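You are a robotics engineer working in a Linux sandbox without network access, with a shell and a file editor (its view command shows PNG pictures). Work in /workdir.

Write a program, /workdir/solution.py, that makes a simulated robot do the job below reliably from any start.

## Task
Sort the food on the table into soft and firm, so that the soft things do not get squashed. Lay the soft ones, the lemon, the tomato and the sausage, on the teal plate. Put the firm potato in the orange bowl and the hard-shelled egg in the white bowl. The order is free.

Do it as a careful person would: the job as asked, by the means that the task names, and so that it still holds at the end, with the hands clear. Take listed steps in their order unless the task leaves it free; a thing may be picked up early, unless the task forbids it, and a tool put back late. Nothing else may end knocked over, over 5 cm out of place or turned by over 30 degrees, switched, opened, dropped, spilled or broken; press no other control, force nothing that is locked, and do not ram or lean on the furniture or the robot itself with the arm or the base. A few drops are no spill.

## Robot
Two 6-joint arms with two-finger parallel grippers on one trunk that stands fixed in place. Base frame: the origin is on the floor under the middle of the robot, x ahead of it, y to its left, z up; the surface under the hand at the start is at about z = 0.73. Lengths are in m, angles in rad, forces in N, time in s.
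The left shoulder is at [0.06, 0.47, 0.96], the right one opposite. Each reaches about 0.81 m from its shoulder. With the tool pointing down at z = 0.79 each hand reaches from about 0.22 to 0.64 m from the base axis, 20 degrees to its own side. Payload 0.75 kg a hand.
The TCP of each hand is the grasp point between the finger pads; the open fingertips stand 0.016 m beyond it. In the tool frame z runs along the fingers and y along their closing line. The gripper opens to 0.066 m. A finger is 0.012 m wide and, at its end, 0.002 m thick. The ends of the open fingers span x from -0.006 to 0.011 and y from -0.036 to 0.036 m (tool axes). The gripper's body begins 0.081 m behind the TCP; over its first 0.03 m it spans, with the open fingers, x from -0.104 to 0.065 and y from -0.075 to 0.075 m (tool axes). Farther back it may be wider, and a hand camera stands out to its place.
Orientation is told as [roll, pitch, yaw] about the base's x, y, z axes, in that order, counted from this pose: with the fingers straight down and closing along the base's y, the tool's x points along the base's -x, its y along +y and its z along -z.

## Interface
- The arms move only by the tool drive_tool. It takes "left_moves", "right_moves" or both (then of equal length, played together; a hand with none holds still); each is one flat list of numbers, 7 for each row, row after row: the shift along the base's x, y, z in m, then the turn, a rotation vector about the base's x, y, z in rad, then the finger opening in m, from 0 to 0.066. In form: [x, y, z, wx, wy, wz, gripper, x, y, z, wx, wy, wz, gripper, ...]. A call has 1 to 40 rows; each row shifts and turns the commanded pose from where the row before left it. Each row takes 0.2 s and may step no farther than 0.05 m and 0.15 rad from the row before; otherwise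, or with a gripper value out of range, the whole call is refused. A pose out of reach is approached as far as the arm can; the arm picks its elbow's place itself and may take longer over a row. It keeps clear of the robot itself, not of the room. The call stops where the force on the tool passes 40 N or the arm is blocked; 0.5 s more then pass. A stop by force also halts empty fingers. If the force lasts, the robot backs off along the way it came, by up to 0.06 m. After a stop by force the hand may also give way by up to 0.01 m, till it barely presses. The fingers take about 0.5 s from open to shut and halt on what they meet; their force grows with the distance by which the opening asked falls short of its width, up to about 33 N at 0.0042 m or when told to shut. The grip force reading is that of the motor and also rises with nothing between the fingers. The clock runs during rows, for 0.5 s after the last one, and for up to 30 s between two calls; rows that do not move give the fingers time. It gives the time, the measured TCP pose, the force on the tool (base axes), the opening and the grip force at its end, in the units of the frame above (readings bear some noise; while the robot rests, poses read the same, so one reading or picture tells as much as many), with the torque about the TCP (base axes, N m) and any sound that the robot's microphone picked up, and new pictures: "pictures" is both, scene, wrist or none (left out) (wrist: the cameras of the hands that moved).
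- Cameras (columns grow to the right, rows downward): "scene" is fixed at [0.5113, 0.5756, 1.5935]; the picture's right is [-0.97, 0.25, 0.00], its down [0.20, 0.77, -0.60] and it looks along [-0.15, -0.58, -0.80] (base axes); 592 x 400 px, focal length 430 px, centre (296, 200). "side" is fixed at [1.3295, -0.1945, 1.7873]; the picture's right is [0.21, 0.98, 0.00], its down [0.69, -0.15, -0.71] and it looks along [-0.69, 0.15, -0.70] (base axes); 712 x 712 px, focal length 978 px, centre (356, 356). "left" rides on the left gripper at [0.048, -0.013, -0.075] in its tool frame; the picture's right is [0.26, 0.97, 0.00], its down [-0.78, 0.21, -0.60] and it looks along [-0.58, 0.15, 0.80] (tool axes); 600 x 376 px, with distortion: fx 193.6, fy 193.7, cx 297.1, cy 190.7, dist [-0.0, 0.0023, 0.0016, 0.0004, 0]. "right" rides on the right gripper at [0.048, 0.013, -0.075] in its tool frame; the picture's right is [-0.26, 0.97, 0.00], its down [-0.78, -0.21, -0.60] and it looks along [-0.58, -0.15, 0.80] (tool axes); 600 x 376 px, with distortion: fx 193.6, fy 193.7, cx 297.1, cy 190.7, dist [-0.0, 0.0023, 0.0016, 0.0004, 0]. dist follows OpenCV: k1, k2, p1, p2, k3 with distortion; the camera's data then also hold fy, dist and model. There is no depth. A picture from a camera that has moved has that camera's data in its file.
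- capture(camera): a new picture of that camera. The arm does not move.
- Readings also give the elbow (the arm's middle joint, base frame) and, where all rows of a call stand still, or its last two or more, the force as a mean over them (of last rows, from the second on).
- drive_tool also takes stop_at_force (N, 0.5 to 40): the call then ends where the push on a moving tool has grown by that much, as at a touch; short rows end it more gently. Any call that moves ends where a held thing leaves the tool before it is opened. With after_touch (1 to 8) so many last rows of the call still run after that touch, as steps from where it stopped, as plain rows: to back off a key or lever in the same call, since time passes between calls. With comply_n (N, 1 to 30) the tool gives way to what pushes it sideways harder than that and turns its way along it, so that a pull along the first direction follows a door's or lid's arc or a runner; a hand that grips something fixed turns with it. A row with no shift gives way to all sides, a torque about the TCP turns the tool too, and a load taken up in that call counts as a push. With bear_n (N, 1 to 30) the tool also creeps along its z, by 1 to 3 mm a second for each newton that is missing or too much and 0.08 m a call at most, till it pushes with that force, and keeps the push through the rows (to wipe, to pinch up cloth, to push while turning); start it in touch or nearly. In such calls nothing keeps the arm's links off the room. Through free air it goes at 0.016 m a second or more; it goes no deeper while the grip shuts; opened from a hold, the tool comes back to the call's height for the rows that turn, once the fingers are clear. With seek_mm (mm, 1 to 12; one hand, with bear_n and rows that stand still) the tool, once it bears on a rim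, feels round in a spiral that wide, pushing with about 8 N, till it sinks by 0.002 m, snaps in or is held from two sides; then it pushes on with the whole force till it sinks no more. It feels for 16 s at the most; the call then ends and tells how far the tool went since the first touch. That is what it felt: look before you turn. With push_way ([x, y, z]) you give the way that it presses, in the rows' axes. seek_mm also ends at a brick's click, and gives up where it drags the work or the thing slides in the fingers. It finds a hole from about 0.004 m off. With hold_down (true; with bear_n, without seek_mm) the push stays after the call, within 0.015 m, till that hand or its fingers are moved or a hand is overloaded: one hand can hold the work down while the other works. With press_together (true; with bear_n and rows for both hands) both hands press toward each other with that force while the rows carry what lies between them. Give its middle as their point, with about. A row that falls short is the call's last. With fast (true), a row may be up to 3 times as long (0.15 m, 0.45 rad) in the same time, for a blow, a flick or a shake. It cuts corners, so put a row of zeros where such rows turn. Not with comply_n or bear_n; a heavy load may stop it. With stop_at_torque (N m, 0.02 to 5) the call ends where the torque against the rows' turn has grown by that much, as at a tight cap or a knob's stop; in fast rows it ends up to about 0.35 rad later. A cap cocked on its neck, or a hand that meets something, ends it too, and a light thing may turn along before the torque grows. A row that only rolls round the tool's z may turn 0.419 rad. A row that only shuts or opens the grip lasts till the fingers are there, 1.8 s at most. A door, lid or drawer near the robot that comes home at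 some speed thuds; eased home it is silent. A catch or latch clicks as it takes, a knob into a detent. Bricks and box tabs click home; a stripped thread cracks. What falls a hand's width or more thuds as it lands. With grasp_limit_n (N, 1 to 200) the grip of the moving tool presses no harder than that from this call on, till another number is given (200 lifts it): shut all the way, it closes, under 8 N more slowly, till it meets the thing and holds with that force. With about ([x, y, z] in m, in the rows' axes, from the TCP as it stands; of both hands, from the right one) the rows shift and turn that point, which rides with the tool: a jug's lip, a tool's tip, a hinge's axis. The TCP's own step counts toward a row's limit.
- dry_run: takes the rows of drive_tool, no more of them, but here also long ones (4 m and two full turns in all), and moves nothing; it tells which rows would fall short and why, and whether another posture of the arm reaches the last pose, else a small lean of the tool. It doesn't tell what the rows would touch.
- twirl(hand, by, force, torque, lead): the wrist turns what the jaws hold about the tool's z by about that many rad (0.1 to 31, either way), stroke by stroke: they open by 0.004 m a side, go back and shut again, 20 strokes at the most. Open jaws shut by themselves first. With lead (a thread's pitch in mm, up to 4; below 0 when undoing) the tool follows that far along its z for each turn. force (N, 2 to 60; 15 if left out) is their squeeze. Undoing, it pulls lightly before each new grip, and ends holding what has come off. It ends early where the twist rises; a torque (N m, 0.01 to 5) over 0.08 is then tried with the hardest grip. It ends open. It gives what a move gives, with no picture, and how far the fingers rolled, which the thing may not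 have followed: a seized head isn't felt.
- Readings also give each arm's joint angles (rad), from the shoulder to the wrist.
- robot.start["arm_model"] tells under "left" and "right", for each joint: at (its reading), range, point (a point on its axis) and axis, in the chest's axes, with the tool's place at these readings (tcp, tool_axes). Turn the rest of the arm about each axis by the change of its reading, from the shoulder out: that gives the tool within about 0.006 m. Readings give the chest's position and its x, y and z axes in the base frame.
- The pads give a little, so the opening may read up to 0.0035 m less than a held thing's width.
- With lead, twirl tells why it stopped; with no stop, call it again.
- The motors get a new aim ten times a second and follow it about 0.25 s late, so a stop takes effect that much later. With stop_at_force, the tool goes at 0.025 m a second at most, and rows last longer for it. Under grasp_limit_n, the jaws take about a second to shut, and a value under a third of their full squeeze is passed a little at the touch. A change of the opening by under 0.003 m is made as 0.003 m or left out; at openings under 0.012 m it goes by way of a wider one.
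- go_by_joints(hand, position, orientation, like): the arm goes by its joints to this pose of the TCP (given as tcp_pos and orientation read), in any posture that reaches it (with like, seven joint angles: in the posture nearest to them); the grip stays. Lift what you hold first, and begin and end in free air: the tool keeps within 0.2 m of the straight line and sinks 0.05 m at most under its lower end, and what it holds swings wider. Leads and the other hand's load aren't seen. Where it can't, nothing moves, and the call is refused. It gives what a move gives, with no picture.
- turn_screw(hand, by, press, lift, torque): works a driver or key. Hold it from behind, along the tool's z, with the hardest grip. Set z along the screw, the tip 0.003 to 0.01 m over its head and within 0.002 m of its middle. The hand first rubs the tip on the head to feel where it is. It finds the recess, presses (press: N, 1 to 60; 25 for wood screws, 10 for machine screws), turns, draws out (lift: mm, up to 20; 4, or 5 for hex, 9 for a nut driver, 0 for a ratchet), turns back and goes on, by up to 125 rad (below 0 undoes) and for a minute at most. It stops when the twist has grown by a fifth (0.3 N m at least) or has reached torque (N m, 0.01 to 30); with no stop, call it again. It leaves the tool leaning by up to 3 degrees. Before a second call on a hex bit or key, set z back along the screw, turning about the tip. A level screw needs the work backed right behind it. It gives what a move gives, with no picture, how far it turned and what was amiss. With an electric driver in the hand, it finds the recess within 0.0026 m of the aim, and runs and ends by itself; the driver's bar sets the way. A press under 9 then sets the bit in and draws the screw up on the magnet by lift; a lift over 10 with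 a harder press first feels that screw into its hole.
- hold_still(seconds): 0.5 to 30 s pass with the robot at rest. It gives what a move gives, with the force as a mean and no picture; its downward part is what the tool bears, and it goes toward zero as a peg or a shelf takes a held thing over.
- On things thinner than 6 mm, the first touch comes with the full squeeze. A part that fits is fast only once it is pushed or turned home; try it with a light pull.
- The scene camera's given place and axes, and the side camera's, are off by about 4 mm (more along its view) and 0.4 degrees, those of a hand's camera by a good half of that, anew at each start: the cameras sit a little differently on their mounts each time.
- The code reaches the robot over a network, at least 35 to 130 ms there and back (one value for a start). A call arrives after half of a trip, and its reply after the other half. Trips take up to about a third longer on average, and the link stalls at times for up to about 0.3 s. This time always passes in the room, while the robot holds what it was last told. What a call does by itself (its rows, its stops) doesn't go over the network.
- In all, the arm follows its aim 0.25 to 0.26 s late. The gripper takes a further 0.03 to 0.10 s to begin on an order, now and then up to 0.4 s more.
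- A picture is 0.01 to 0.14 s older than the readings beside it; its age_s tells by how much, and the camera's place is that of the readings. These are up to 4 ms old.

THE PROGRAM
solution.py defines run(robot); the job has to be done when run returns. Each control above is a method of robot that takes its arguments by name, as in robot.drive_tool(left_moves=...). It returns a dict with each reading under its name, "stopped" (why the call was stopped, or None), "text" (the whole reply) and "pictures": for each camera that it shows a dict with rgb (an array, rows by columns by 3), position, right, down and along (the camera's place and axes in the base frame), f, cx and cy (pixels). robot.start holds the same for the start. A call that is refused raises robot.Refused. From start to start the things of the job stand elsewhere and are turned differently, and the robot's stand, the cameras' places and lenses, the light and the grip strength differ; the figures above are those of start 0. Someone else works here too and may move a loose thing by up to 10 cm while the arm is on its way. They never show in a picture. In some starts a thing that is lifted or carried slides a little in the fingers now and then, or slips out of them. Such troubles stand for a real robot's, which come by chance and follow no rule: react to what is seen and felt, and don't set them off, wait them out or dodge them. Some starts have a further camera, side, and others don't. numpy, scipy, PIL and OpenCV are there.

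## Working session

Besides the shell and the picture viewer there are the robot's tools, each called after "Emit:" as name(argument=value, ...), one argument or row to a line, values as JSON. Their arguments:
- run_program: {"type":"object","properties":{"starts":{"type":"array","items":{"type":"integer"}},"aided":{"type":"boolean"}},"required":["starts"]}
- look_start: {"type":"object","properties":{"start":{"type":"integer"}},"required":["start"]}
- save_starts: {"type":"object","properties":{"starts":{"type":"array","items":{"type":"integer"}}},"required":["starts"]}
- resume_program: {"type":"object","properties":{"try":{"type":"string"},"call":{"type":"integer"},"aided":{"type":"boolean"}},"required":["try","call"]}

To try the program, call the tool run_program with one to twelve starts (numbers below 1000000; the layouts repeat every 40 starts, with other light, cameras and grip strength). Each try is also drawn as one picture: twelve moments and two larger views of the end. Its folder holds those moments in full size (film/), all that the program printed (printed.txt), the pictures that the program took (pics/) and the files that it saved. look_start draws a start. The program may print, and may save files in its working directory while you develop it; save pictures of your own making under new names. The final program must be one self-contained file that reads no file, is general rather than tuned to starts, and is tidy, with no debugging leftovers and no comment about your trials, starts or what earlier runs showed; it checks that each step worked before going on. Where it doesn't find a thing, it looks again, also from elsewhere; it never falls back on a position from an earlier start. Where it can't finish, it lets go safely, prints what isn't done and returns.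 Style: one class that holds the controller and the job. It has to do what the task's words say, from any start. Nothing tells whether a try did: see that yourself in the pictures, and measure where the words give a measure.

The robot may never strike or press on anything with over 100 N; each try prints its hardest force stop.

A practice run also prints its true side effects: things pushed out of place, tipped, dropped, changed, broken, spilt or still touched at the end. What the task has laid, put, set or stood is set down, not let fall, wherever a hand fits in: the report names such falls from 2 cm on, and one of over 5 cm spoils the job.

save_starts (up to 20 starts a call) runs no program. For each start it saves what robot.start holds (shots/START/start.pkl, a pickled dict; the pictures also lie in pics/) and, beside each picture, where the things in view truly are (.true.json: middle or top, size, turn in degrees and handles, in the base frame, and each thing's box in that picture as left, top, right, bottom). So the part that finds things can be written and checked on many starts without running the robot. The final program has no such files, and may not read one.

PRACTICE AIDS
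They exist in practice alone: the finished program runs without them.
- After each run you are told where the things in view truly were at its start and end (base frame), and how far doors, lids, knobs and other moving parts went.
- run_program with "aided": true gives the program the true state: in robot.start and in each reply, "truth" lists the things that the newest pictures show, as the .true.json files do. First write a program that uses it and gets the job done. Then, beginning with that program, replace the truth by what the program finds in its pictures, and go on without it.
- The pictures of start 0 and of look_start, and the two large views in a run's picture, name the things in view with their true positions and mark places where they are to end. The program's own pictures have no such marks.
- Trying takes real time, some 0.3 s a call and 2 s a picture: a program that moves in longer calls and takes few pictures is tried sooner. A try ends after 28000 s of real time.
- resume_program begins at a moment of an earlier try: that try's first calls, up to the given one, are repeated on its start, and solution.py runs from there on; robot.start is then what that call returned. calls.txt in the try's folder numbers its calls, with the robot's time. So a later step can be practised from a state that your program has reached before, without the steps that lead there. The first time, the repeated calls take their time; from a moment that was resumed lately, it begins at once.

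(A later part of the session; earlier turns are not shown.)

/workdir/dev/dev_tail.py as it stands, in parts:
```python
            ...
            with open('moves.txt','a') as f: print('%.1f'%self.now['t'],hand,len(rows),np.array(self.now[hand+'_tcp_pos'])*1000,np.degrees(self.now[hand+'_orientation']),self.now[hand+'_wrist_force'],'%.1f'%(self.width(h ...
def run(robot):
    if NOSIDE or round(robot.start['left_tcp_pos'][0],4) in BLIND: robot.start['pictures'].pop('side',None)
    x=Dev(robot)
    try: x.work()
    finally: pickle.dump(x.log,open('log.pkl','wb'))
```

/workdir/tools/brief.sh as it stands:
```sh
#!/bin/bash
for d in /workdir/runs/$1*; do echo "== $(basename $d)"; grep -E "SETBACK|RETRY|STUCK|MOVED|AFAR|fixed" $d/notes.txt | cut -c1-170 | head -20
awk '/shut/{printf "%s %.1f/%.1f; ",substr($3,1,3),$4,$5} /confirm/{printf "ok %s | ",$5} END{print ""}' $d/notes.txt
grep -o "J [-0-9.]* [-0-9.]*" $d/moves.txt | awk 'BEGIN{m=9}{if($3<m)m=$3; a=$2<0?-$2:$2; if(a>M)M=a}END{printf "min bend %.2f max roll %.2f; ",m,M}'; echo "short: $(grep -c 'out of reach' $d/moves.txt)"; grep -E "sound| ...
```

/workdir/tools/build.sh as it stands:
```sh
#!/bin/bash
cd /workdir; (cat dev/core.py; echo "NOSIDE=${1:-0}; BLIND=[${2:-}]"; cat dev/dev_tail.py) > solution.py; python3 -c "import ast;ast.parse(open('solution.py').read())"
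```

View /workdir/runs/035_start86/film.png

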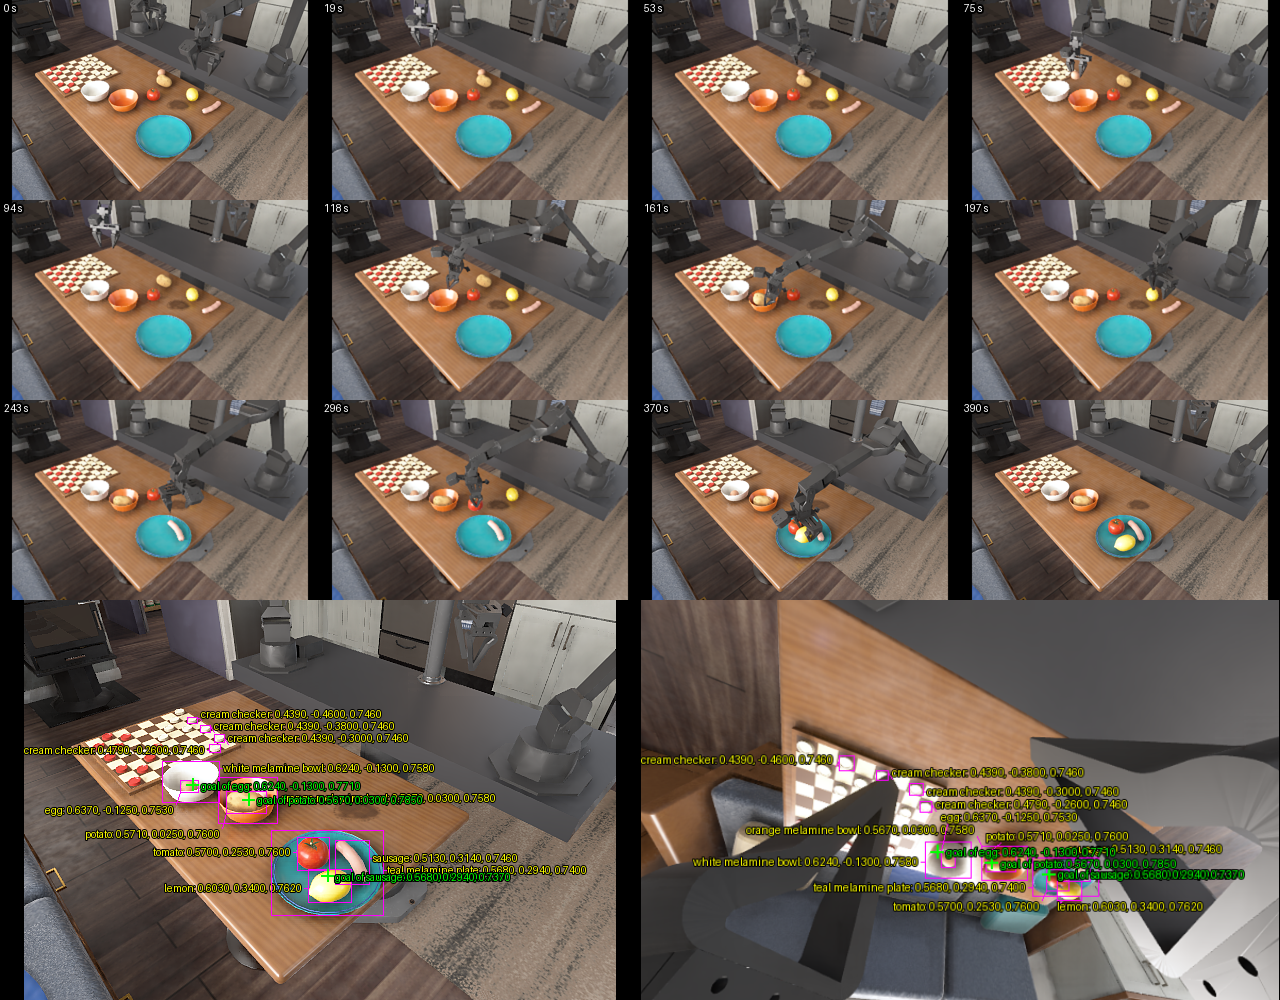

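```bash
cd /workdir; head -60 runs/034_start86/notes.txt | cut -c1-150; head -70 runs/034_start86/calls.txt | cut -c1-110
```

```text
7 survey plate [556. 288. 749.] score 0.75
7 survey orange bowl [564.  16. 786.] score 0.53
7 survey white bowl [ 620. -144.  786.] score 0.65
7 survey tomato [420.  68. 758.] score 0.53
7 survey lemon [276.  200.  758.5] score 0.76
7 survey potato [292.  16. 757.] score 0.61
7 survey sausage [272. 320. 742.] score 0.68
7 survey egg [224. -80. 751.] score 0.20
20   sees white bowl score 0.69 agree 0.95 moved [ 5.  24.6  0.4]
20   sees orange bowl score 0.47 agree 0.89 moved [-3.5 16.3  0.1]
23   sight white bowl score 0.73 agree 0.97 skew [-2.2  1.3  0. ] size 1.001 [ -1.9  -1.7 159.4]
26   sight white bowl score 0.72 agree 0.89 skew [-2.3  1.7  0. ] size 1.000 [-5.   0.4 87. ]
26 visit white bowl [ 623.9 -120.9  786.3] skew [2.1 1.7 0.8]
33   sees egg score 0.62 agree 0.93 moved [15.7 40.1 -0.1]
33   sees potato score 0.56 agree 0.82 moved [-5.5 26.1 -0. ]
41   sees egg score 0.47 agree 0.90 moved [ 2.4 -4.2  0.1]
41   sees potato score 0.39 agree 0.92 moved [-0.6 -4.6  0.1]
41 take egg right tilt 0 room 29.6 back 6.0
46   sight egg score 0.45 agree 0.88 skew [ 0. -0. -0.] size 0.998 [  0.7  -0.2 130.2]
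48   sight egg score 0.42 agree 0.90 skew [-0.1  0.8  0. ] size 0.998 [ 1.4  2.  82.8]
52   sight egg score 0.43 agree 0.85 skew [-0.5  0.3  0. ] size 0.998 [-1.   0.5 54.7]
55   sight egg score 0.37 agree 0.86 skew [-0.5  0.1  0. ] size 0.997 [ 1.1 -1.1 36.6]
58 down egg [-0.3  2.2 -0.9] [0.8, 4.7, 4.0]
60 shut egg 40.300000000000004 9.3
61 seat egg [-0.9  0.   4.7] [-1.4  1.   5.7]
61 carry egg bottom 26
64 carry egg bottom 26
66 carry egg bottom 26
67 carry egg bottom 26
69 carry egg bottom 26
70 carry egg bottom 78
73 carry egg bottom 78
76 seat egg [-0.9  0.   4.7] [-0.5  1.   4.6]
76   not white bowl score 0.03
76 fixed white bowl score 0.77 [84.1 20.9 -0.3]
76 VESSEL MOVED white bowl [84.1 20.9 -0.3]
78 RETRY the right hand does not reach a place for the egg
79 RETRY the right hand does not reach a place for the egg
81 RETRY the right hand does not reach a place for the egg
81 carry egg bottom 74
83 carry egg bottom 26
84 carry egg bottom 54
87 carry egg bottom 26
89 carry egg bottom 26
91 seat egg [-0.1 -0.   3.6] [-0.8  1.1  5. ]
91 release egg [374.6  -0.3 759.3] tilt 2
95 at [-0.8 -1.5 -1.9] 40.300000000000004 [-2.2, -3.0, 3.6]
106 survey plate [556. 288. 749.] score 0.75
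106 survey orange bowl [564.  12. 786.] score 0.51
106 survey white bowl [ 708. -100.  786.] score 0.77
106 survey tomato [420.  68. 758.] score 0.58
106 survey lemon [276.  200.  758.5] score 0.75
106 survey potato [288.   8. 757.] score 0.72
106 survey sausage [272. 320. 742.] score 0.68
106 survey egg [368. -28. 751.] score 0.63
117   sees egg score 0.54 agree 0.97 moved [ 5.1 30.9  0. ]
117   sees tomato score 0.28 agree 0.69 moved [-9.5 18.2  0. ]
117   sees potato score 0.41 agree 0.87 moved [ 4.7 20.1 -0.1]
120   sees egg score 0.44 agree 0.95 moved [2.6 0.1 0. ]
120   sees tomato score 0.45 agree 0.92 moved [-6.  19.5 -0. ]
1 2.2 s drive_tool
2 3.9 s drive_tool
3 5.5 s drive_tool
4 7.1 s drive_tool
5 7.3 s capture
6 12.7 s drive_tool
7 14.3 s drive_tool
8 16.0 s drive_tool
9 17.7 s drive_tool
10 19.4 s drive_tool
11 20.2 s drive_tool
12 21.9 s drive_tool
13 22.8 s drive_tool
14 24.7 s drive_tool
15 25.5 s drive_tool
16 27.9 s drive_tool
17 30.1 s drive_tool
18 32.4 s drive_tool
19 33.2 s drive_tool
20 36.8 s drive_tool
21 39.9 s drive_tool
22 40.7 s drive_tool
23 42.4 s drive_tool
24 43.6 s drive_tool
25 44.7 s drive_tool
26 45.5 s drive_tool
27 47.2 s drive_tool
28 48.1 s drive_tool
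29 49.6 s drive_tool
30 50.7 s drive_tool
31 51.7 s drive_tool
32 52.5 s drive_tool
33 54.0 s drive_tool
34 54.8 s drive_tool
35 57.0 s drive_tool
36 58.0 s drive_tool
37 60.5 s drive_tool
38 61.3 s drive_tool
39 62.9 s drive_tool
40 64.1 s drive_tool
41 65.6 s drive_tool
42 67.2 s drive_tool
43 68.7 s drive_tool
44 70.1 s drive_tool
45 71.9 s drive_tool
46 73.3 s drive_tool
47 74.8 s drive_tool
48 74.9 s capture
49 75.7 s drive_tool
50 76.0 s capture
51 77.8 s drive_tool
52 79.3 s drive_tool
53 80.7 s drive_tool
54 82.6 s drive_tool
55 84.3 s drive_tool
56 85.7 s drive_tool
57 87.2 s drive_tool
58 88.8 s drive_tool
59 90.3 s drive_tool
60 90.4 s capture
61 91.3 s drive_tool
62 93.2 s drive_tool
63 94.6 s drive_tool
64 95.9 s drive_tool
65 97.9 s drive_tool
66 99.8 s drive_tool
67 101.1 s drive_tool
68 102.8 s drive_tool
69 104.5 s drive_tool
70 106.1 s drive_tool
```

Emit:
resume_program(
  try="034_start86",
  call=70,
  aided=false,
)

```text
start 86: the program crashed; ended at 106 s after 0 calls; force stops 0; side effects: none; picture: runs/036_start86/film.png
truly, at the start (base frame, m): lemon middle [0.291, 0.215, 0.758]; teal melamine plate middle [0.568, 0.294, 0.74], turned 105.0 degrees; tomato middle [0.428, 0.081, 0.756]; sausage middle [0.283, 0.332, 0.742]; potato middle [0.301, 0.03, 0.756], turned -84.0 degrees; orange melamine bowl middle [0.569, 0.03, 0.758], turned -180.0 degrees; egg middle [0.244, -0.049, 0.749], turned -72.0 degrees; white melamine bowl middle [0.626, -0.126, 0.758], turned -97.0 degrees; cream checker middle [0.479, -0.26, 0.746], turned -168.0 degrees; cream checker middle [0.439, -0.3, 0.746], turned -118.0 degrees; cream checker middle [0.519, -0.3, 0.746], turned -171.0 degrees
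truly, at the end (base frame, m): lemon middle [0.291, 0.215, 0.758]; teal melamine plate middle [0.568, 0.294, 0.74], turned 105.0 degrees; tomato middle [0.428, 0.081, 0.756]; sausage middle [0.283, 0.332, 0.742]; potato middle [0.301, 0.03, 0.756], turned -84.0 degrees; orange melamine bowl middle [0.569, 0.03, 0.758], turned -180.0 degrees; egg middle [0.379, -0.002, 0.749], turned -75.0 degrees; white melamine bowl middle [0.711, -0.08, 0.758], turned -97.0 degrees; cream checker middle [0.439, -0.3, 0.746], turned -118.0 degrees; cream checker middle [0.439, -0.38, 0.746], turned -119.0 degrees; cream checker middle [0.479, -0.26, 0.746], turned -168.0 degrees; cream checker middle [0.439, -0.46, 0.746], turned -100.0 degrees
  return _methods._mean(a, axis=axis, dtype=dtype,
  ret = ret.dtype.type(ret / rcount)
Traceback (most recent call last):
  File "solution.py", line 1113, in run
    try: x.work()
         ~~~~~~^^
  File "solution.py", line 1073, in work
    self.survey()
    ~~~~~~~~~~~^^
  File "solution.py", line 668, in survey
    seen, score = self.search(views, name)
                  ~~~~~~~~~~~^^^^^^^^^^^^^
  File "solution.py", line 569, in search
    clearest = weights.argmax()
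ValueError: attempt to get argmax of an empty sequence
```

```bash
cd /workdir; ls shots | tr '\n' ' '; python3 - <<'E'
s=open('dev/dev_tail.py').read()
s=s.replace("def run(robot):\n","def run(robot):\n    if not robot.start['pictures']:\n        print('resumed', 'arm_model' in robot.start); robot.start['pictures']={'scene':None}\n")
open('dev/dev_tail.py','w').write(s)
E
tools/build.sh 0 "0.372"
```

```text
0 1 10 100 101 102 103 104 105 106 107 108 109 11 12 120 121 122 123 124 125 126 127 128 129 13 130 131 132 133 134 135 136 137 138 139 14 140 141 142 143 144 145 146 147 148 149 15 16 17 18 19 2 20 21 22 23 24 25 26 27 28 29 3 4 40 41 42 43 44 45 46 47 48 49 5 50 51 52 53 54 55 56 57 58 59 6 60 61 62 63 64 65 66 67 68 69 7 8 80 81 82 83 84 85 86 87 88 89 9 90 91 92 93 94 95 96 97 98 99 
```

Emit:
resume_program(
  try="034_start86",
  call=70,
  aided=false,
)

```text
start 86: the program ran to its end; ended at 493 s after 270 calls; force stops 0; side effects: none; picture: runs/037_start86/film.png
truly, at the start (base frame, m): lemon middle [0.291, 0.215, 0.758]; teal melamine plate middle [0.568, 0.294, 0.74], turned 105.0 degrees; tomato middle [0.428, 0.081, 0.756]; sausage middle [0.283, 0.332, 0.742]; potato middle [0.301, 0.03, 0.756], turned -84.0 degrees; orange melamine bowl middle [0.569, 0.03, 0.758], turned -180.0 degrees; egg middle [0.244, -0.049, 0.749], turned -72.0 degrees; white melamine bowl middle [0.626, -0.126, 0.758], turned -97.0 degrees; cream checker middle [0.479, -0.26, 0.746], turned -168.0 degrees; cream checker middle [0.439, -0.3, 0.746], turned -118.0 degrees; cream checker middle [0.519, -0.3, 0.746], turned -171.0 degrees
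truly, at the end (base frame, m): lemon middle [0.596, 0.343, 0.762]; teal melamine plate middle [0.564, 0.295, 0.74], turned 105.0 degrees; tomato middle [0.568, 0.256, 0.76]; sausage middle [0.511, 0.317, 0.746]; potato middle [0.571, 0.027, 0.76], turned -36.0 degrees; orange melamine bowl middle [0.568, 0.03, 0.758], turned -179.0 degrees; egg middle [0.694, -0.057, 0.757], turned -133.0 degrees; white melamine bowl middle [0.711, -0.08, 0.758], turned -97.0 degrees; cream checker middle [0.439, -0.3, 0.746], turned -118.0 degrees; cream checker middle [0.439, -0.38, 0.746], turned -119.0 degrees; cream checker middle [0.439, -0.46, 0.746], turned -100.0 degrees; cream checker middle [0.479, -0.26, 0.746], turned -168.0 degrees
resumed True
```

```bash
cd /workdir; tools/brief.sh 037; head -50 runs/037_start86/notes.txt | cut -c1-150
```

```text
== 037_start86
egg 38.6/7.2; ok 0.66 | pot 62.1/15.2; ok 0.36 | sau 17.7/1.6; ok 0.47 | tom 62.9/3.5; ok 0.77 | lem 55.4/4.5; ok 0.66 | 
min bend 0.37 max roll 0.19; short: 0
106 survey plate [556. 288. 749.] score 0.74
106 survey orange bowl [564.  12. 786.] score 0.52
106 survey white bowl [ 708. -100.  786.] score 0.77
106 survey tomato [420.  68. 758.] score 0.57
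106 survey lemon [276.  200.  758.5] score 0.77
106 survey potato [288.   8. 757.] score 0.71
106 survey sausage [272. 320. 742.] score 0.67
106 survey egg [368. -28. 751.] score 0.64
121   sees white bowl score 0.64 agree 0.76 moved [ 3.4 32.3  0.6]
121   sees orange bowl score 0.34 agree 0.97 moved [-6.7  0.4 -0. ]
123   sees white bowl score 0.65 agree 0.77 moved [3.1 0.6 0.1]
123   sees orange bowl score 0.31 agree 0.98 moved [ 6.4  5.4 -0. ]
125   sight white bowl score 0.66 agree 0.77 skew [-2.8  1.   0. ] size 1.001 [-41.4   2.2 172. ]
128   sight white bowl score 0.56 agree 0.65 skew [-2.   0.7  0.1] size 1.001 [-28.4  -0.6 111.6]
128 visit white bowl [715.9 -67.8 787.1] skew [1.7 0.7 1.2]
135   sees egg score 0.47 agree 0.94 moved [ 7.6 32.4  0.2]
135   sees tomato score 0.33 agree 0.76 moved [-7.  20.5  0.1]
135   sees potato score 0.48 agree 0.88 moved [ 6.8 21.6 -0.5]
138   sees egg score 0.46 agree 0.96 moved [ 2.2  0.2 -0.1]
138   sees orange bowl score 0.49 agree 0.80 moved [-2.2 37.1 -0.4]
138   sees tomato score 0.41 agree 0.88 moved [ 2.8  1.6 -0.2]
138   sees potato score 0.30 agree 0.76 moved [ 1.9 -0.8  0.2]
138 take egg right tilt 5 room 17.0 back 6.0
142   sight egg score 0.44 agree 0.94 skew [0.  0.2 0. ] size 1.004 [ -3.    2.5 127.3]
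146   sight egg score 0.42 agree 0.93 skew [0.3 1.2 0. ] size 1.003 [ 2.6  0.5 85.1]
149   sight egg score 0.44 agree 0.94 skew [0. 1. 0.] size 1.003 [ 0.7  0.6 54.4]
153   sight egg score 0.36 agree 0.92 skew [-0.  1.  0.] size 1.002 [ 2.  -2.2 36.5]
156 down egg [-3.9  3.1 -3.6] [-4.6, -5.4, 3.8]
159 shut egg 38.6 7.2
160 seat egg [-5.1  0.   0.9] [-3.9  0.8  0.6]
160 carry egg bottom 26
163 carry egg bottom 26
164 carry egg bottom 62
167 carry egg bottom 66
169 carry egg bottom 74
171 carry egg bottom 78
174 seat egg [-5.1  0.   0.9] [-4.5 -0.1  1.6]
174   sees white bowl score 0.53 agree 0.96 moved [-10.5  -2.8   0.1]
174 release egg [677.7 -91.3 795.5] tilt 47
177 at [-2.5  0.3  0.5] 38.6 [-23.8, -16.8, 6.2]
186 confirm egg score 0.66 [  6.6  37.8 -40.7]
193 survey plate [556. 288. 749.] score 0.74
193 survey orange bowl [564.  12. 786.] score 0.52
193 survey white bowl [ 708. -100.  786.] score 0.70
193 survey tomato [420.  68. 758.] score 0.53
193 survey lemon [276.  200.  758.5] score 0.77
193 survey potato [288.   8. 757.] score 0.72
193 survey sausage [272. 320. 742.] score 0.68
193 survey egg [688.  -84.  758.9] score 0.09
205   sees orange bowl score 0.72 agree 0.99 moved [ 7.4 17.8  0.3]
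```

View /workdir/runs/037_start86/film.png

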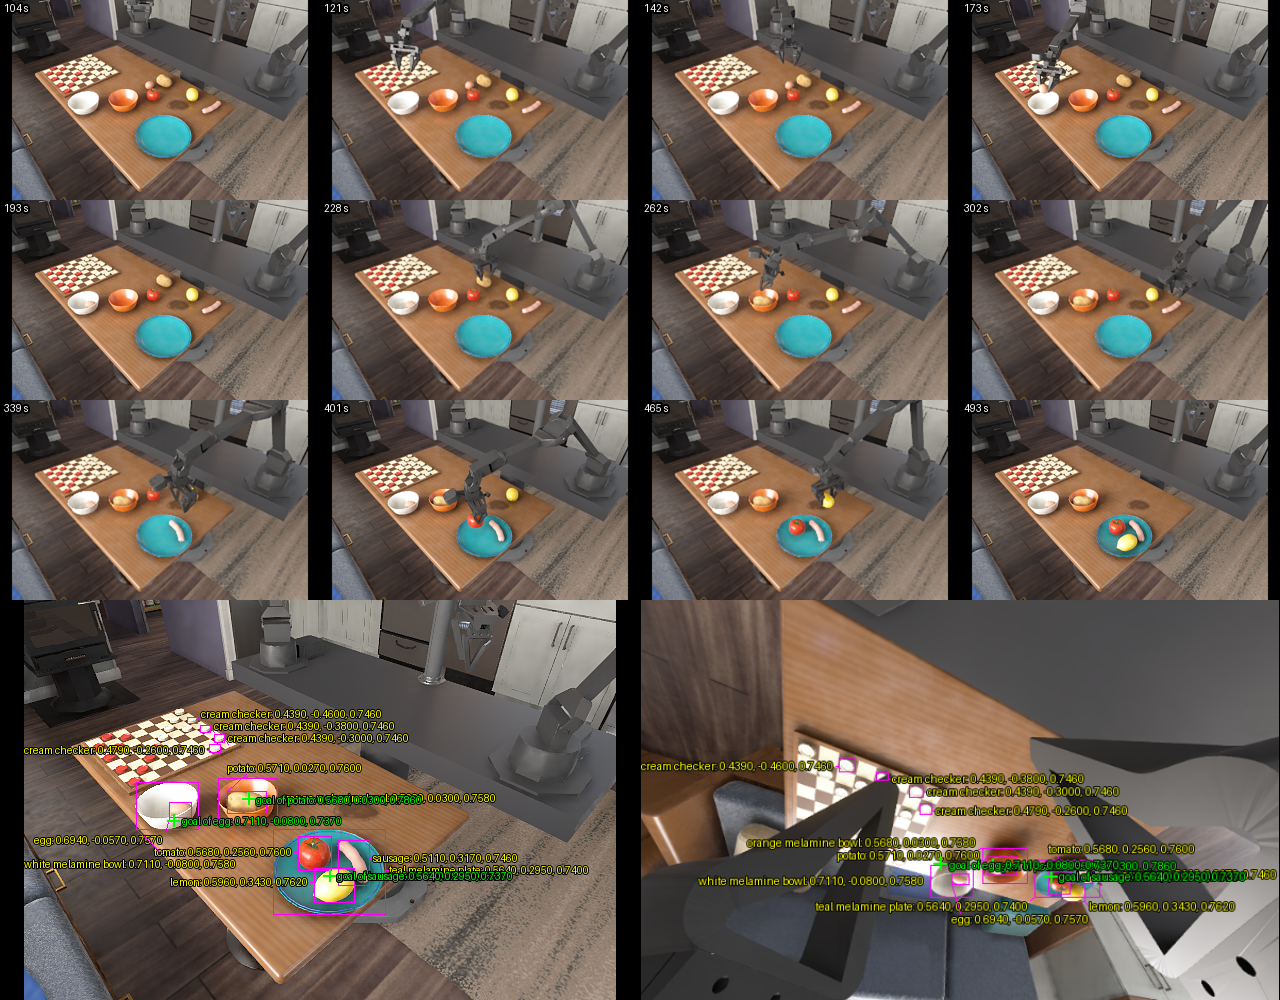

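```bash
cd /workdir; for d in shots/*; do [ -f $d/pics/000_side.png ] || echo -n "$(basename $d) "; done; echo; ls runs | sed 's/.*start//' | sort -n | uniq | tr '\n' ' '; tools/build.sh 0 ""
```

```text
0 1 2 3 4 5 6 7 8 9 10 11 12 13 14 15 16 17 18 19 20 21 22 23 24 25 26 27 28 29 43 44 45 46 47 52 57 59 62 86 87 88 89 93 94 105 147 
```

Emit:
run_program(
  starts=[200,241,282,323,364,405,447,488,529,570,611,652],
  aided=false,
)

```text
start 200: the program ran to its end; ended at 390 s after 277 calls; force stops 0; side effects: none; picture: runs/038_start200/film.png
truly, at the start (base frame, m): lemon middle [0.318, 0.046, 0.758]; teal melamine plate middle [0.617, 0.123, 0.74], turned -102.0 degrees; tomato middle [0.375, -0.079, 0.756]; sausage middle [0.408, 0.198, 0.742]; potato middle [0.348, -0.199, 0.756], turned 14.0 degrees; orange melamine bowl middle [0.612, -0.132, 0.758], turned -1.0 degrees; egg middle [0.303, -0.247, 0.75], turned -104.0 degrees; white melamine bowl middle [0.538, -0.28, 0.758], turned 180.0 degrees; cream checker middle [0.448, -0.41, 0.746], turned -168.0 degrees; cream checker middle [0.408, -0.45, 0.746], turned -118.0 degrees
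truly, at the end (base frame, m): lemon middle [0.651, 0.163, 0.762]; teal melamine plate middle [0.612, 0.126, 0.74], turned -102.0 degrees; tomato middle [0.606, 0.075, 0.76]; sausage middle [0.567, 0.156, 0.746]; potato middle [0.614, -0.132, 0.76], turned 13.0 degrees; orange melamine bowl middle [0.612, -0.134, 0.758], turned -1.0 degrees; egg middle [0.546, -0.273, 0.753], turned -131.0 degrees; white melamine bowl middle [0.538, -0.28, 0.758], turned 180.0 degrees; cream checker middle [0.408, -0.45, 0.746], turned -118.0 degrees; cream checker middle [0.448, -0.41, 0.746], turned -168.0 degrees

start 241: the program ran to its end; ended at 648 s after 438 calls; force stops 1, the hardest at 40 N; side effects: none; picture: runs/038_start241/film.png
truly, at the start (base frame, m): lemon middle [0.419, 0.062, 0.758]; teal melamine plate middle [0.621, 0.2, 0.74], turned 1.0 degrees; tomato middle [0.3, 0.041, 0.756]; sausage middle [0.418, 0.222, 0.742]; potato middle [0.333, -0.067, 0.756], turned -78.0 degrees; orange melamine bowl middle [0.615, -0.042, 0.758], turned -51.0 degrees; egg middle [0.305, -0.33, 0.749], turned 44.0 degrees; white melamine bowl middle [0.583, -0.23, 0.758], turned 180.0 degrees; cream checker middle [0.493, -0.36, 0.746], turned -168.0 degrees; cream checker middle [0.453, -0.4, 0.746], turned -118.0 degrees; cream checker middle [0.533, -0.4, 0.746], turned -171.0 degrees; cream checker middle [0.453, -0.48, 0.746], turned -119.0 degrees
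truly, at the end (base frame, m): lemon middle [0.668, 0.235, 0.762]; teal melamine plate middle [0.621, 0.2, 0.74], turned 1.0 degrees; tomato middle [0.614, 0.15, 0.76]; sausage middle [0.569, 0.226, 0.746]; potato middle [0.622, -0.04, 0.76], turned -132.0 degrees; orange melamine bowl middle [0.619, -0.039, 0.758], turned -52.0 degrees; egg middle [0.59, -0.231, 0.753], turned 95.0 degrees; white melamine bowl middle [0.583, -0.23, 0.758], turned 180.0 degrees; cream checker middle [0.453, -0.4, 0.746], turned -118.0 degrees
Starting anew with the potato: stopped in row 2 (right hand): the force on the tool passed its limit at 40 N (the readings are from after the stop); the commanded pose is now the measured one
Starting anew with the potato: the potato is not where it was seen
Starting anew with the potato: the potato is not where it was seen
Starting anew with the potato: the potato is not where it was seen
Starting anew with the potato: the potato is not where it was seen
Starting anew with the potato: the potato is not where it was seen
Starting anew with the potato: the potato is not where it was seen
Not done: the potato is not known to lie in the orange bowl.

start 282: the program ran to its end; ended at 372 s after 274 calls; force stops 0; side effects: none; picture: runs/038_start282/film.png
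truly, at the start (base frame, m): lemon middle [0.32, 0.187, 0.758]; teal melamine plate middle [0.6, 0.267, 0.74], turned 180.0 degrees; tomato middle [0.438, 0.107, 0.756]; sausage middle [0.4, 0.296, 0.742]; potato middle [0.356, -0.002, 0.756], turned -30.0 degrees; orange melamine bowl middle [0.57, 0.067, 0.758], turned 180.0 degrees; egg middle [0.374, -0.25, 0.749], turned 95.0 degrees; white melamine bowl middle [0.57, -0.093, 0.758], turned 180.0 degrees; cream checker middle [0.48, -0.223, 0.746], turned -168.0 degrees; cream checker middle [0.44, -0.263, 0.746], turned -118.0 degrees; cream checker middle [0.52, -0.263, 0.746], turned -171.0 degrees; cream checker middle [0.44, -0.343, 0.746], turned -119.0 degrees; cream checker middle [0.48, -0.383, 0.746], turned -177.0 degrees
truly, at the end (base frame, m): lemon middle [0.64, 0.311, 0.762]; teal melamine plate middle [0.6, 0.267, 0.74], turned 180.0 degrees; tomato middle [0.603, 0.222, 0.76]; sausage middle [0.547, 0.291, 0.746]; potato middle [0.573, 0.066, 0.76], turned -50.0 degrees; orange melamine bowl middle [0.567, 0.068, 0.758], turned -178.0 degrees; egg middle [0.581, -0.092, 0.753], turned 108.0 degrees; white melamine bowl middle [0.57, -0.093, 0.758], turned 180.0 degrees; cream checker middle [0.44, -0.263, 0.746], turned -118.0 degrees; cream checker middle [0.44, -0.343, 0.746], turned -119.0 degrees; cream checker middle [0.44, -0.423, 0.746], turned -100.0 degrees

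start 323: the program ran to its end; ended at 424 s after 300 calls; force stops 1, the hardest at 40 N; side effects: none; picture: runs/038_start323/film.png
truly, at the start (base frame, m): lemon middle [0.471, 0.361, 0.758]; teal melamine plate middle [0.687, 0.386, 0.74], turned 77.0 degrees; tomato middle [0.288, 0.141, 0.756]; sausage middle [0.319, 0.359, 0.742]; potato middle [0.415, 0.115, 0.756], turned 161.0 degrees; orange melamine bowl middle [0.655, 0.144, 0.758], turned -59.0 degrees; egg middle [0.365, 0.018, 0.749], turned -160.0 degrees; white melamine bowl middle [0.556, -0.03, 0.758], turned 180.0 degrees; cream checker middle [0.466, -0.16, 0.746], turned -168.0 degrees; cream checker middle [0.426, -0.2, 0.746], turned -118.0 degrees; cream checker middle [0.506, -0.2, 0.746], turned -171.0 degrees; cream checker middle [0.426, -0.28, 0.746], turned -119.0 degrees; cream checker middle [0.466, -0.32, 0.746], turned -177.0 degrees; red checker middle [0.626, -0.24, 0.746], turned -108.0 degrees; red checker middle [0.586, -0.28, 0.746], turned -106.0 degrees; cream checker middle [0.426, -0.36, 0.746], turned -100.0 degrees
truly, at the end (base frame, m): lemon middle [0.724, 0.435, 0.762]; teal melamine plate middle [0.691, 0.389, 0.74], turned 79.0 degrees; tomato middle [0.707, 0.339, 0.76]; sausage middle [0.641, 0.398, 0.746]; potato middle [0.662, 0.145, 0.761], turned 112.0 degrees; orange melamine bowl middle [0.652, 0.145, 0.758], turned -58.0 degrees; egg middle [0.549, -0.024, 0.754], turned 166.0 degrees; white melamine bowl middle [0.556, -0.03, 0.758], turned 180.0 degrees; cream checker middle [0.426, -0.28, 0.746], turned -119.0 degrees; cream checker middle [0.426, -0.36, 0.746], turned -100.0 degrees; cream checker middle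 [0.426, -0.2, 0.746], turned -118.0 degrees; cream checker middle [0.426, -0.44, 0.746], turned -127.0 degrees; cream checker middle [0.466, -0.32, 0.746], turned -177.0 degrees; cream checker middle [0.466, -0.4, 0.746], turned -159.0 degrees
Starting anew with the egg: stopped in row 2 (right hand): the force on the tool passed its limit at 40 N (the readings are from after the stop); the commanded pose is now the measured one

start 364: the program ran to its end; ended at 374 s after 275 calls; force stops 0; side effects: none; picture: runs/038_start364/film.png
truly, at the start (base frame, m): lemon middle [0.346, 0.097, 0.758]; teal melamine plate middle [0.593, 0.185, 0.74], turned 98.0 degrees; tomato middle [0.301, 0.009, 0.756]; sausage middle [0.295, 0.218, 0.742]; potato middle [0.337, -0.09, 0.756], turned -21.0 degrees; orange melamine bowl middle [0.48, -0.02, 0.758], turned 180.0 degrees; egg middle [0.259, -0.149, 0.749], turned -106.0 degrees; white melamine bowl middle [0.53, -0.169, 0.758], turned 177.0 degrees; cream checker middle [0.39, -0.31, 0.746], turned -168.0 degrees; cream checker middle [0.35, -0.35, 0.746], turned -118.0 degrees; cream checker middle [0.43, -0.35, 0.746], turned -171.0 degrees; cream checker middle [0.35, -0.43, 0.746], turned -119.0 degrees; red checker middle [0.59, -0.35, 0.746], turned -135.0 degrees; red checker middle [0.55, -0.39, 0.746], turned -108.0 degrees
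truly, at the end (base frame, m): lemon middle [0.636, 0.212, 0.762]; teal melamine plate middle [0.593, 0.185, 0.74], turned 98.0 degrees; tomato middle [0.59, 0.137, 0.76]; sausage middle [0.551, 0.21, 0.746]; potato middle [0.482, -0.021, 0.76], turned 52.0 degrees; orange melamine bowl middle [0.48, -0.02, 0.758], turned 180.0 degrees; egg middle [0.526, -0.171, 0.753], turned -77.0 degrees; white melamine bowl middle [0.53, -0.169, 0.758], turned 177.0 degrees; cream checker middle [0.35, -0.35, 0.746], turned -118.0 degrees; cream checker middle [0.39, -0.31, 0.746], turned -168.0 degrees; cream checker middle [0.35, -0.43, 0.746], turned -119.0 degrees; cream checker middle [0.43, -0.35, 0.746], turned -171.0 degrees; cream checker middle [0.39, -0.47, 0.746], turned -177.0 degrees; cream checker middle [0.35, -0.51, 0.746], turned -100.0 degrees

start 405: the program ran to its end; ended at 377 s after 274 calls; force stops 0; side effects: none; picture: runs/038_start405/film.png
truly, at the start (base frame, m): lemon middle [0.301, 0.025, 0.758]; teal melamine plate middle [0.608, 0.081, 0.74], turned 0.0 degrees; tomato middle [0.429, -0.023, 0.756]; sausage middle [0.339, 0.152, 0.742]; potato middle [0.402, -0.192, 0.756], turned -15.0 degrees; orange melamine bowl middle [0.625, -0.115, 0.758], turned 4.0 degrees; egg middle [0.325, -0.233, 0.749], turned -91.0 degrees; white melamine bowl middle [0.582, -0.279, 0.758], turned 81.0 degrees; cream checker middle [0.478, -0.41, 0.746], turned -168.0 degrees; cream checker middle [0.438, -0.45, 0.746], turned -118.0 degrees; cream checker middle [0.518, -0.45, 0.746], turned -171.0 degrees; cream checker middle [0.438, -0.53, 0.746], turned -119.0 degrees
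truly, at the end (base frame, m): lemon middle [0.664, 0.114, 0.762]; teal melamine plate middle [0.608, 0.081, 0.74], turned 0.0 degrees; tomato middle [0.612, 0.028, 0.76]; sausage middle [0.568, 0.109, 0.746]; potato middle [0.634, -0.113, 0.76], turned 37.0 degrees; orange melamine bowl middle [0.628, -0.114, 0.758], turned 4.0 degrees; egg middle [0.58, -0.279, 0.753], turned -92.0 degrees; white melamine bowl middle [0.582, -0.279, 0.758], turned 81.0 degrees; cream checker middle [0.438, -0.45, 0.746], turned -118.0 degrees

start 447: the program ran to its end; ended at 374 s after 270 calls; force stops 0; side effects: none; picture: runs/038_start447/film.png
truly, at the start (base frame, m): lemon middle [0.391, 0.06, 0.758]; teal melamine plate middle [0.615, 0.155, 0.74], turned 13.0 degrees; tomato middle [0.429, -0.102, 0.756]; sausage middle [0.377, 0.239, 0.742]; potato middle [0.455, -0.22, 0.756], turned 73.0 degrees; orange melamine bowl middle [0.593, -0.07, 0.758], turned -180.0 degrees; egg middle [0.32, -0.199, 0.749], turned -108.0 degrees; white melamine bowl middle [0.618, -0.241, 0.758], turned 97.0 degrees; cream checker middle [0.503, -0.36, 0.746], turned -168.0 degrees; cream checker middle [0.463, -0.4, 0.746], turned -118.0 degrees; cream checker middle [0.543, -0.4, 0.746], turned -171.0 degrees; cream checker middle [0.463, -0.48, 0.746], turned -119.0 degrees; cream checker middle [0.503, -0.52, 0.746], turned -177.0 degrees; cream checker middle [0.463, -0.56, 0.746], turned -100.0 degrees; red checker middle [0.623, -0.48, 0.746], turned -106.0 degrees; red checker middle [0.663, -0.44, 0.746], turned -108.0 degrees
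truly, at the end (base frame, m): lemon middle [0.659, 0.188, 0.762]; teal melamine plate middle [0.615, 0.155, 0.74], turned 13.0 degrees; tomato middle [0.601, 0.102, 0.76]; sausage middle [0.571, 0.175, 0.746]; potato middle [0.601, -0.064, 0.764], turned 61.0 degrees; orange melamine bowl middle [0.592, -0.071, 0.758], turned 177.0 degrees; egg middle [0.617, -0.241, 0.753], turned -84.0 degrees; white melamine bowl middle [0.618, -0.241, 0.758], turned 97.0 degrees; cream checker middle [0.463, -0.4, 0.746], turned -118.0 degrees

start 488: the program ran to its end; ended at 389 s after 276 calls; force stops 0; side effects: none; picture: runs/038_start488/film.png
truly, at the start (base frame, m): lemon middle [0.374, 0.124, 0.758]; teal melamine plate middle [0.662, 0.228, 0.74], turned -4.0 degrees; tomato middle [0.324, -0.039, 0.756]; sausage middle [0.33, 0.286, 0.742]; potato middle [0.448, -0.014, 0.756], turned -41.0 degrees; orange melamine bowl middle [0.589, -0.013, 0.758], turned -2.0 degrees; egg middle [0.354, -0.247, 0.75], turned 127.0 degrees; white melamine bowl middle [0.658, -0.188, 0.758], turned 2.0 degrees; cream checker middle [0.507, -0.31, 0.746], turned -168.0 degrees; cream checker middle [0.467, -0.35, 0.746], turned -118.0 degrees; cream checker middle [0.547, -0.35, 0.746], turned -171.0 degrees; cream checker middle [0.467, -0.43, 0.746], turned -119.0 degrees
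truly, at the end (base frame, m): lemon middle [0.7, 0.252, 0.762]; teal melamine plate middle [0.66, 0.229, 0.74], turned -4.0 degrees; tomato middle [0.671, 0.182, 0.76]; sausage middle [0.604, 0.246, 0.746]; potato middle [0.592, -0.015, 0.76], turned -31.0 degrees; orange melamine bowl middle [0.588, -0.01, 0.758], turned -3.0 degrees; egg middle [0.675, -0.197, 0.753], turned 124.0 degrees; white melamine bowl middle [0.655, -0.19, 0.758], turned 3.0 degrees; cream checker middle [0.467, -0.35, 0.746], turned -118.0 degrees

start 529: the program ran to its end; ended at 410 s after 283 calls; force stops 0; side effects: none; picture: runs/038_start529/film.png
truly, at the start (base frame, m): lemon middle [0.322, 0.088, 0.758]; teal melamine plate middle [0.696, 0.202, 0.74], turned 88.0 degrees; tomato middle [0.455, 0.139, 0.756]; sausage middle [0.322, 0.297, 0.742]; potato middle [0.369, -0.118, 0.756], turned 176.0 degrees; orange melamine bowl middle [0.553, -0.01, 0.758], turned 162.0 degrees; egg middle [0.478, -0.186, 0.749], turned -174.0 degrees; white melamine bowl middle [0.679, -0.188, 0.758], turned -84.0 degrees; cream checker middle [0.503, -0.31, 0.746], turned -168.0 degrees; cream checker middle [0.463, -0.35, 0.746], turned -118.0 degrees; cream checker middle [0.543, -0.35, 0.746], turned -171.0 degrees
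truly, at the end (base frame, m): lemon middle [0.738, 0.245, 0.762]; teal melamine plate middle [0.696, 0.202, 0.74], turned 88.0 degrees; tomato middle [0.702, 0.152, 0.76]; sausage middle [0.641, 0.227, 0.746]; potato middle [0.557, -0.007, 0.761], turned -98.0 degrees; orange melamine bowl middle [0.551, -0.012, 0.758], turned 160.0 degrees; egg middle [0.687, -0.182, 0.753], turned 121.0 degrees; white melamine bowl middle [0.675, -0.188, 0.758], turned -85.0 degrees; cream checker middle [0.463, -0.35, 0.746], turned -118.0 degrees

start 570: the program ran to its end; ended at 377 s after 269 calls; force stops 0; side effects: none; picture: runs/038_start570/film.png
truly, at the start (base frame, m): lemon middle [0.336, 0.124, 0.758]; teal melamine plate middle [0.66, 0.193, 0.74], turned 37.0 degrees; tomato middle [0.374, -0.041, 0.756]; sausage middle [0.387, 0.214, 0.742]; potato middle [0.323, -0.151, 0.756], turned 13.0 degrees; orange melamine bowl middle [0.52, -0.06, 0.758], turned 180.0 degrees; egg middle [0.316, -0.239, 0.749], turned 113.0 degrees; white melamine bowl middle [0.554, -0.231, 0.758], turned 172.0 degrees; cream checker middle [0.43, -0.35, 0.746], turned -168.0 degrees; cream checker middle [0.39, -0.39, 0.746], turned -118.0 degrees; cream checker middle [0.47, -0.39, 0.746], turned -171.0 degrees; cream checker middle [0.39, -0.47, 0.746], turned -119.0 degrees; red checker middle [0.63, -0.39, 0.746], turned -135.0 degrees; red checker middle [0.59, -0.43, 0.746], turned -108.0 degrees; red checker middle [0.67, -0.35, 0.746], turned -107.0 degrees; red checker middle [0.55, -0.47, 0.746], turned -106.0 degrees
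truly, at the end (base frame, m): lemon middle [0.705, 0.231, 0.762]; teal melamine plate middle [0.66, 0.193, 0.74], turned 37.0 degrees; tomato middle [0.657, 0.152, 0.76]; sausage middle [0.611, 0.214, 0.746]; potato middle [0.526, -0.061, 0.76], turned 52.0 degrees; orange melamine bowl middle [0.52, -0.06, 0.758], turned 180.0 degrees; egg middle [0.554, -0.232, 0.753], turned 94.0 degrees; white melamine bowl middle [0.554, -0.231, 0.758], turned 172.0 degrees; cream checker middle [0.39, -0.39, 0.746], turned -118.0 degrees; cream checker middle [0.43, -0.35, 0.746], turned -168.0 degrees; cream checker middle [0.39, -0.47, 0.746], turned -119.0 degrees

start 611: the program ran to its end; ended at 368 s after 270 calls; force stops 0; side effects: none; picture: runs/038_start611/film.png
truly, at the start (base frame, m): lemon middle [0.356, 0.127, 0.758]; teal melamine plate middle [0.63, 0.224, 0.74], turned 73.0 degrees; tomato middle [0.366, 0.002, 0.756]; sausage middle [0.33, 0.248, 0.742]; potato middle [0.334, -0.094, 0.756], turned 176.0 degrees; orange melamine bowl middle [0.54, -0.012, 0.758], turned -92.0 degrees; egg middle [0.307, -0.217, 0.749], turned 0.0 degrees; white melamine bowl middle [0.493, -0.181, 0.758], turned -9.0 degrees; cream checker middle [0.407, -0.31, 0.746], turned -168.0 degrees; cream checker middle [0.367, -0.35, 0.746], turned -118.0 degrees; cream checker middle [0.447, -0.35, 0.746], turned -171.0 degrees; cream checker middle [0.367, -0.43, 0.746], turned -119.0 degrees
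truly, at the end (base frame, m): lemon middle [0.669, 0.258, 0.762]; teal melamine plate middle [0.63, 0.224, 0.74], turned 73.0 degrees; tomato middle [0.632, 0.179, 0.76]; sausage middle [0.571, 0.245, 0.747]; potato middle [0.543, -0.009, 0.761], turned -95.0 degrees; orange melamine bowl middle [0.537, -0.013, 0.758], turned -93.0 degrees; egg middle [0.491, -0.183, 0.753], turned -43.0 degrees; white melamine bowl middle [0.493, -0.181, 0.758], turned -9.0 degrees; cream checker middle [0.367, -0.35, 0.746], turned -118.0 degrees; cream checker middle [0.367, -0.43, 0.746], turned -119.0 degrees; cream checker middle [0.407, -0.31, 0.746], turned -168.0 degrees; cream checker middle [0.447, -0.35, 0.746], turned -171.0 degrees; cream checker middle [0.367, -0.51, 0.746], turned -100.0 degrees; cream checker middle [0.407, -0.47, 0.746], turned -177.0 degrees

start 652: the program ran to its end; ended at 393 s after 285 calls; force stops 0; side effects: none; picture: runs/038_start652/film.png
truly, at the start (base frame, m): lemon middle [0.355, 0.213, 0.758]; teal melamine plate middle [0.694, 0.212, 0.74], turned -83.0 degrees; tomato middle [0.325, 0.095, 0.756]; sausage middle [0.507, 0.252, 0.742]; potato middle [0.347, -0.052, 0.756], turned -79.0 degrees; orange melamine bowl middle [0.599, -0.032, 0.758], turned 93.0 degrees; egg middle [0.4, -0.181, 0.749], turned 121.0 degrees; white melamine bowl middle [0.645, -0.189, 0.758], turned 93.0 degrees; cream checker middle [0.517, -0.31, 0.746], turned -168.0 degrees; cream checker middle [0.477, -0.35, 0.746], turned -118.0 degrees; cream checker middle [0.557, -0.35, 0.746], turned -171.0 degrees; cream checker middle [0.477, -0.43, 0.746], turned -119.0 degrees
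truly, at the end (base frame, m): lemon middle [0.74, 0.261, 0.763]; teal melamine plate middle [0.694, 0.212, 0.74], turned -83.0 degrees; tomato middle [0.714, 0.163, 0.76]; sausage middle [0.643, 0.237, 0.746]; potato middle [0.61, -0.027, 0.764], turned -148.0 degrees; orange melamine bowl middle [0.601, -0.032, 0.758], turned 93.0 degrees; egg middle [0.645, -0.175, 0.754], turned -77.0 degrees; white melamine bowl middle [0.627, -0.192, 0.758], turned 99.0 degrees; cream checker middle [0.477, -0.35, 0.746], turned -118.0 degrees
```

```bash
cd /workdir; for s in 241 323; do echo == $s; grep -n -B7 -A3 "passed its limit" runs/038_start$s/moves.txt | cut -c1-150; done; grep -n -B8 -A22 "SETBACK potato stopped" runs/038_start241/notes.txt | cut -c1-140; grep -B10 "SETBACK" runs/038_start323/notes.txt | cut -c1-140
```

```text
== 241
90-139.7 right 8 [617.7 -41.3 804. ] [ -9.8 -37.8  55.6] [3.2, 1.6, 4.1] 63.3 18.1 J 0.05 0.59  []
91-141.7 right 6 [615.1 -41.3 784. ] [ -8.9 -37.3  54.5] [-22.4, -17.5, 4.5] 63.3 18.0 J 0.06 0.57  []
92-143.0 right 3 [618.9 -40.7 786.8] [ -9.2 -37.7  55.2] [-28.2, -20.7, 3.7] 63.3 17.9 J 0.07 0.58  []
93-144.0 right 2 [619.9 -40.5 786.8] [ -9.3 -37.6  55.3] [-5.8, -4.1, 3.6] 66.1 0.1 J 0.07 0.58  []
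94-145.8 right 6 [613.4 -36.1 819.7] [ -9.4 -37.1  55.4] [19.9, 14.1, -8.0] 66.1 0.1 J 0.04 0.64  []
95-147.4 right 5 [618.  -33.2 871.2] [ -9.3 -37.5  55.1] [-3.9, -2.1, -8.8] 66.1 0.2 J 0.04 0.77  []
96-148.4 right 2 [618.5 -32.5 873.2] [ -9.  -37.8  54.9] [20.1, 16.0, -4.7] 66.1 0.0 J 0.04 0.78  []
97:149.3 right 6 [617.9 -34.1 878.9] [ -9.  -37.8  54.6] [-22.5, -17.6, 0.1] 66.1 0.0 J 0.04 0.78 stopped in row 2 (right hand): the force on the tool
98-150.9 right 5 [517.1 -96.7 926.4] [ -5.4 -28.9  51.9] [18.4, 13.6, -1.7] 66.1 0.1 J 0.02 0.77  []
99-152.6 right 5 [ 409.1 -165.4  987.5] [ -2.4 -19.5  49.4] [14.3, 12.0, 1.3] 66.1 0.1 J 0.01 0.99  []
100-154.1 right 5 [ 303.3 -235.6 1036. ] [ 0.  -9.5 47.5] [11.2, 10.2, 3.2] 66.1 0.0 J 0.01 1.30  []
== 323
40-61.0 right 1 [562.5 -42.3 831.5] [  4.2 -24.3  39.3] [-23.6, -18.6, 1.2] 47.3 9.3 J 0.09 0.95  []
41-63.4 right 8 [561.5 -43.  776.9] [  5.  -24.3  39.3] [3.7, 3.3, 4.7] 47.3 9.5 J 0.12 0.84  []
42-65.0 right 5 [560.7 -44.3 758.6] [  4.6 -23.8  39.6] [-21.4, -18.3, 6.5] 47.3 9.1 J 0.12 0.81  []
43-66.1 right 3 [562.5 -41.8 763.9] [  4.2 -24.   40.1] [-10.1, -8.6, -4.5] 47.3 9.4 J 0.11 0.83  []
44-67.3 right 2 [562.6 -40.6 765.6] [  4.3 -24.2  40.4] [-5.9, -4.2, -4.7] 63.3 0.0 J 0.12 0.84  []
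45-69.3 right 7 [563.4 -40.1 799.5] [  4.4 -23.8  39.8] [-2.5, -3.4, -8.1] 63.3 0.1 J 0.10 0.92  []
46-71.0 right 6 [568.1 -36.6 877.5] [  4.1 -25.2  40.1] [-2.0, -2.6, -9.4] 63.3 0.1 J 0.09 1.08  []
47:72.4 right 2 [563.7 -39.6 877. ] [  4.1 -24.7  40.5] [-1.0, -0.7, 1.0] 63.3 0.1 J 0.09 1.06 stopped in row 2 (right hand): the force on the tool pa
48-73.7 right 4 [563.8 -39.5 877.1] [  4.1 -24.8  40.5] [-1.9, -0.8, 1.6] 63.3 0.0 J 0.09 1.06  []
49-75.3 right 5 [ 476.1 -105.2  927. ] [  3.4 -18.5  42.6] [18.9, 14.5, -0.8] 63.3 0.0 J 0.09 1.00  []
50-76.9 right 5 [ 382.  -166.3  985.9] [  3.3 -11.5  44.2] [14.0, 11.6, 1.4] 63.3 0.1 J 0.07 1.16  []
58-126 carry potato bottom 26
59-128 carry potato bottom 46
60-130 carry potato bottom 78
61-133 carry potato bottom 78
62-137 seat potato [11.4 -0.   6.6] [11.3 -0.1  6.6]
63-137   sees orange bowl score 0.52 agree 1.00 moved [ 4.7 -3.1 -0.4]
64-137 release potato [618.1 -41.  787. ] tilt 39
65-143 at [-0.8 -0.3  0.2] 63.3 [-28.2, -20.7, 3.7]
66:149 SETBACK potato stopped in row 2 (right hand): the force on the tool passed its limit at 40 N (the readings are from after the stop); 
67-156 survey plate [618. 196. 749.] score 0.67
68-156 survey orange bowl [620.  -41.5 786. ] score 0.62
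69-156 survey white bowl [ 581.8 -233.4  786. ] score 0.68
70-156 survey tomato [302.   34.2 758. ] score 0.64
71-156 survey lemon [420.   55.6 758.5] score 0.74
72-156 survey potato [620.  -46.3 761. ] score 0.54
73-156 survey sausage [417.8 217.3 742. ] score 0.63
74-156 survey egg [ 586.2 -238.7  755.2] score 0.48
75-170   sees orange bowl score 0.64 agree 0.97 moved [-1.4  7.2 -0.2]
76-170   sees potato score 0.36 agree 0.90 moved [-4.  -3.8  0.6]
77-172   sight orange bowl score 0.63 agree 0.97 skew [-2.4  0.5  0. ] size 1.000 [ -4.9   1.3 153.5]
78-175   sight orange bowl score 0.61 agree 0.90 skew [0.  0.4 0.2] size 1.000 [ 3.5 -8.8 95. ]
79-175 visit orange bowl [620.3 -43.6 785.9] skew [-1.9 -0.3 -0.3]
80-178   sees potato score 0.16 agree 0.62 moved [21.4 -1.6  0.3]
81-178 SETBACK potato the potato is not where it was seen
82-184 survey plate [618.  196.1 749. ] score 0.66
83-184 survey orange bowl [618.2 -43.3 786. ] score 0.62
84-184 survey white bowl [ 581.8 -233.4  786. ] score 0.68
85-184 survey tomato [302.   34.2 758. ] score 0.64
86-184 survey lemon [420.   55.8 758.5] score 0.73
87-184 survey potato [622.  -46.1 761. ] score 0.56
88-184 survey sausage [417.8 217.3 742. ] score 0.63
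50 shut egg 47.300000000000004 9.6
51 seat egg [1.6 0.  5.1] [0.4 1.  8.2]
51 carry egg bottom 26
54 carry egg bottom 50
56 carry egg bottom 74
59 carry egg bottom 74
61 seat egg [1.6 0.  5.1] [0.3 0.3 7.1]
61   sees white bowl score 0.56 agree 1.00 moved [-0.4 -0.5  0.2]
61 release egg [561.3 -42.5 764. ] tilt 26
66 at [-1.2 -0.7  0.1] 47.300000000000004 [-10.1, -8.6, -4.5]
74 SETBACK egg stopped in row 2 (right hand): the force on the tool passed its limit at 40 N (the readings are from after the stop); the com
```

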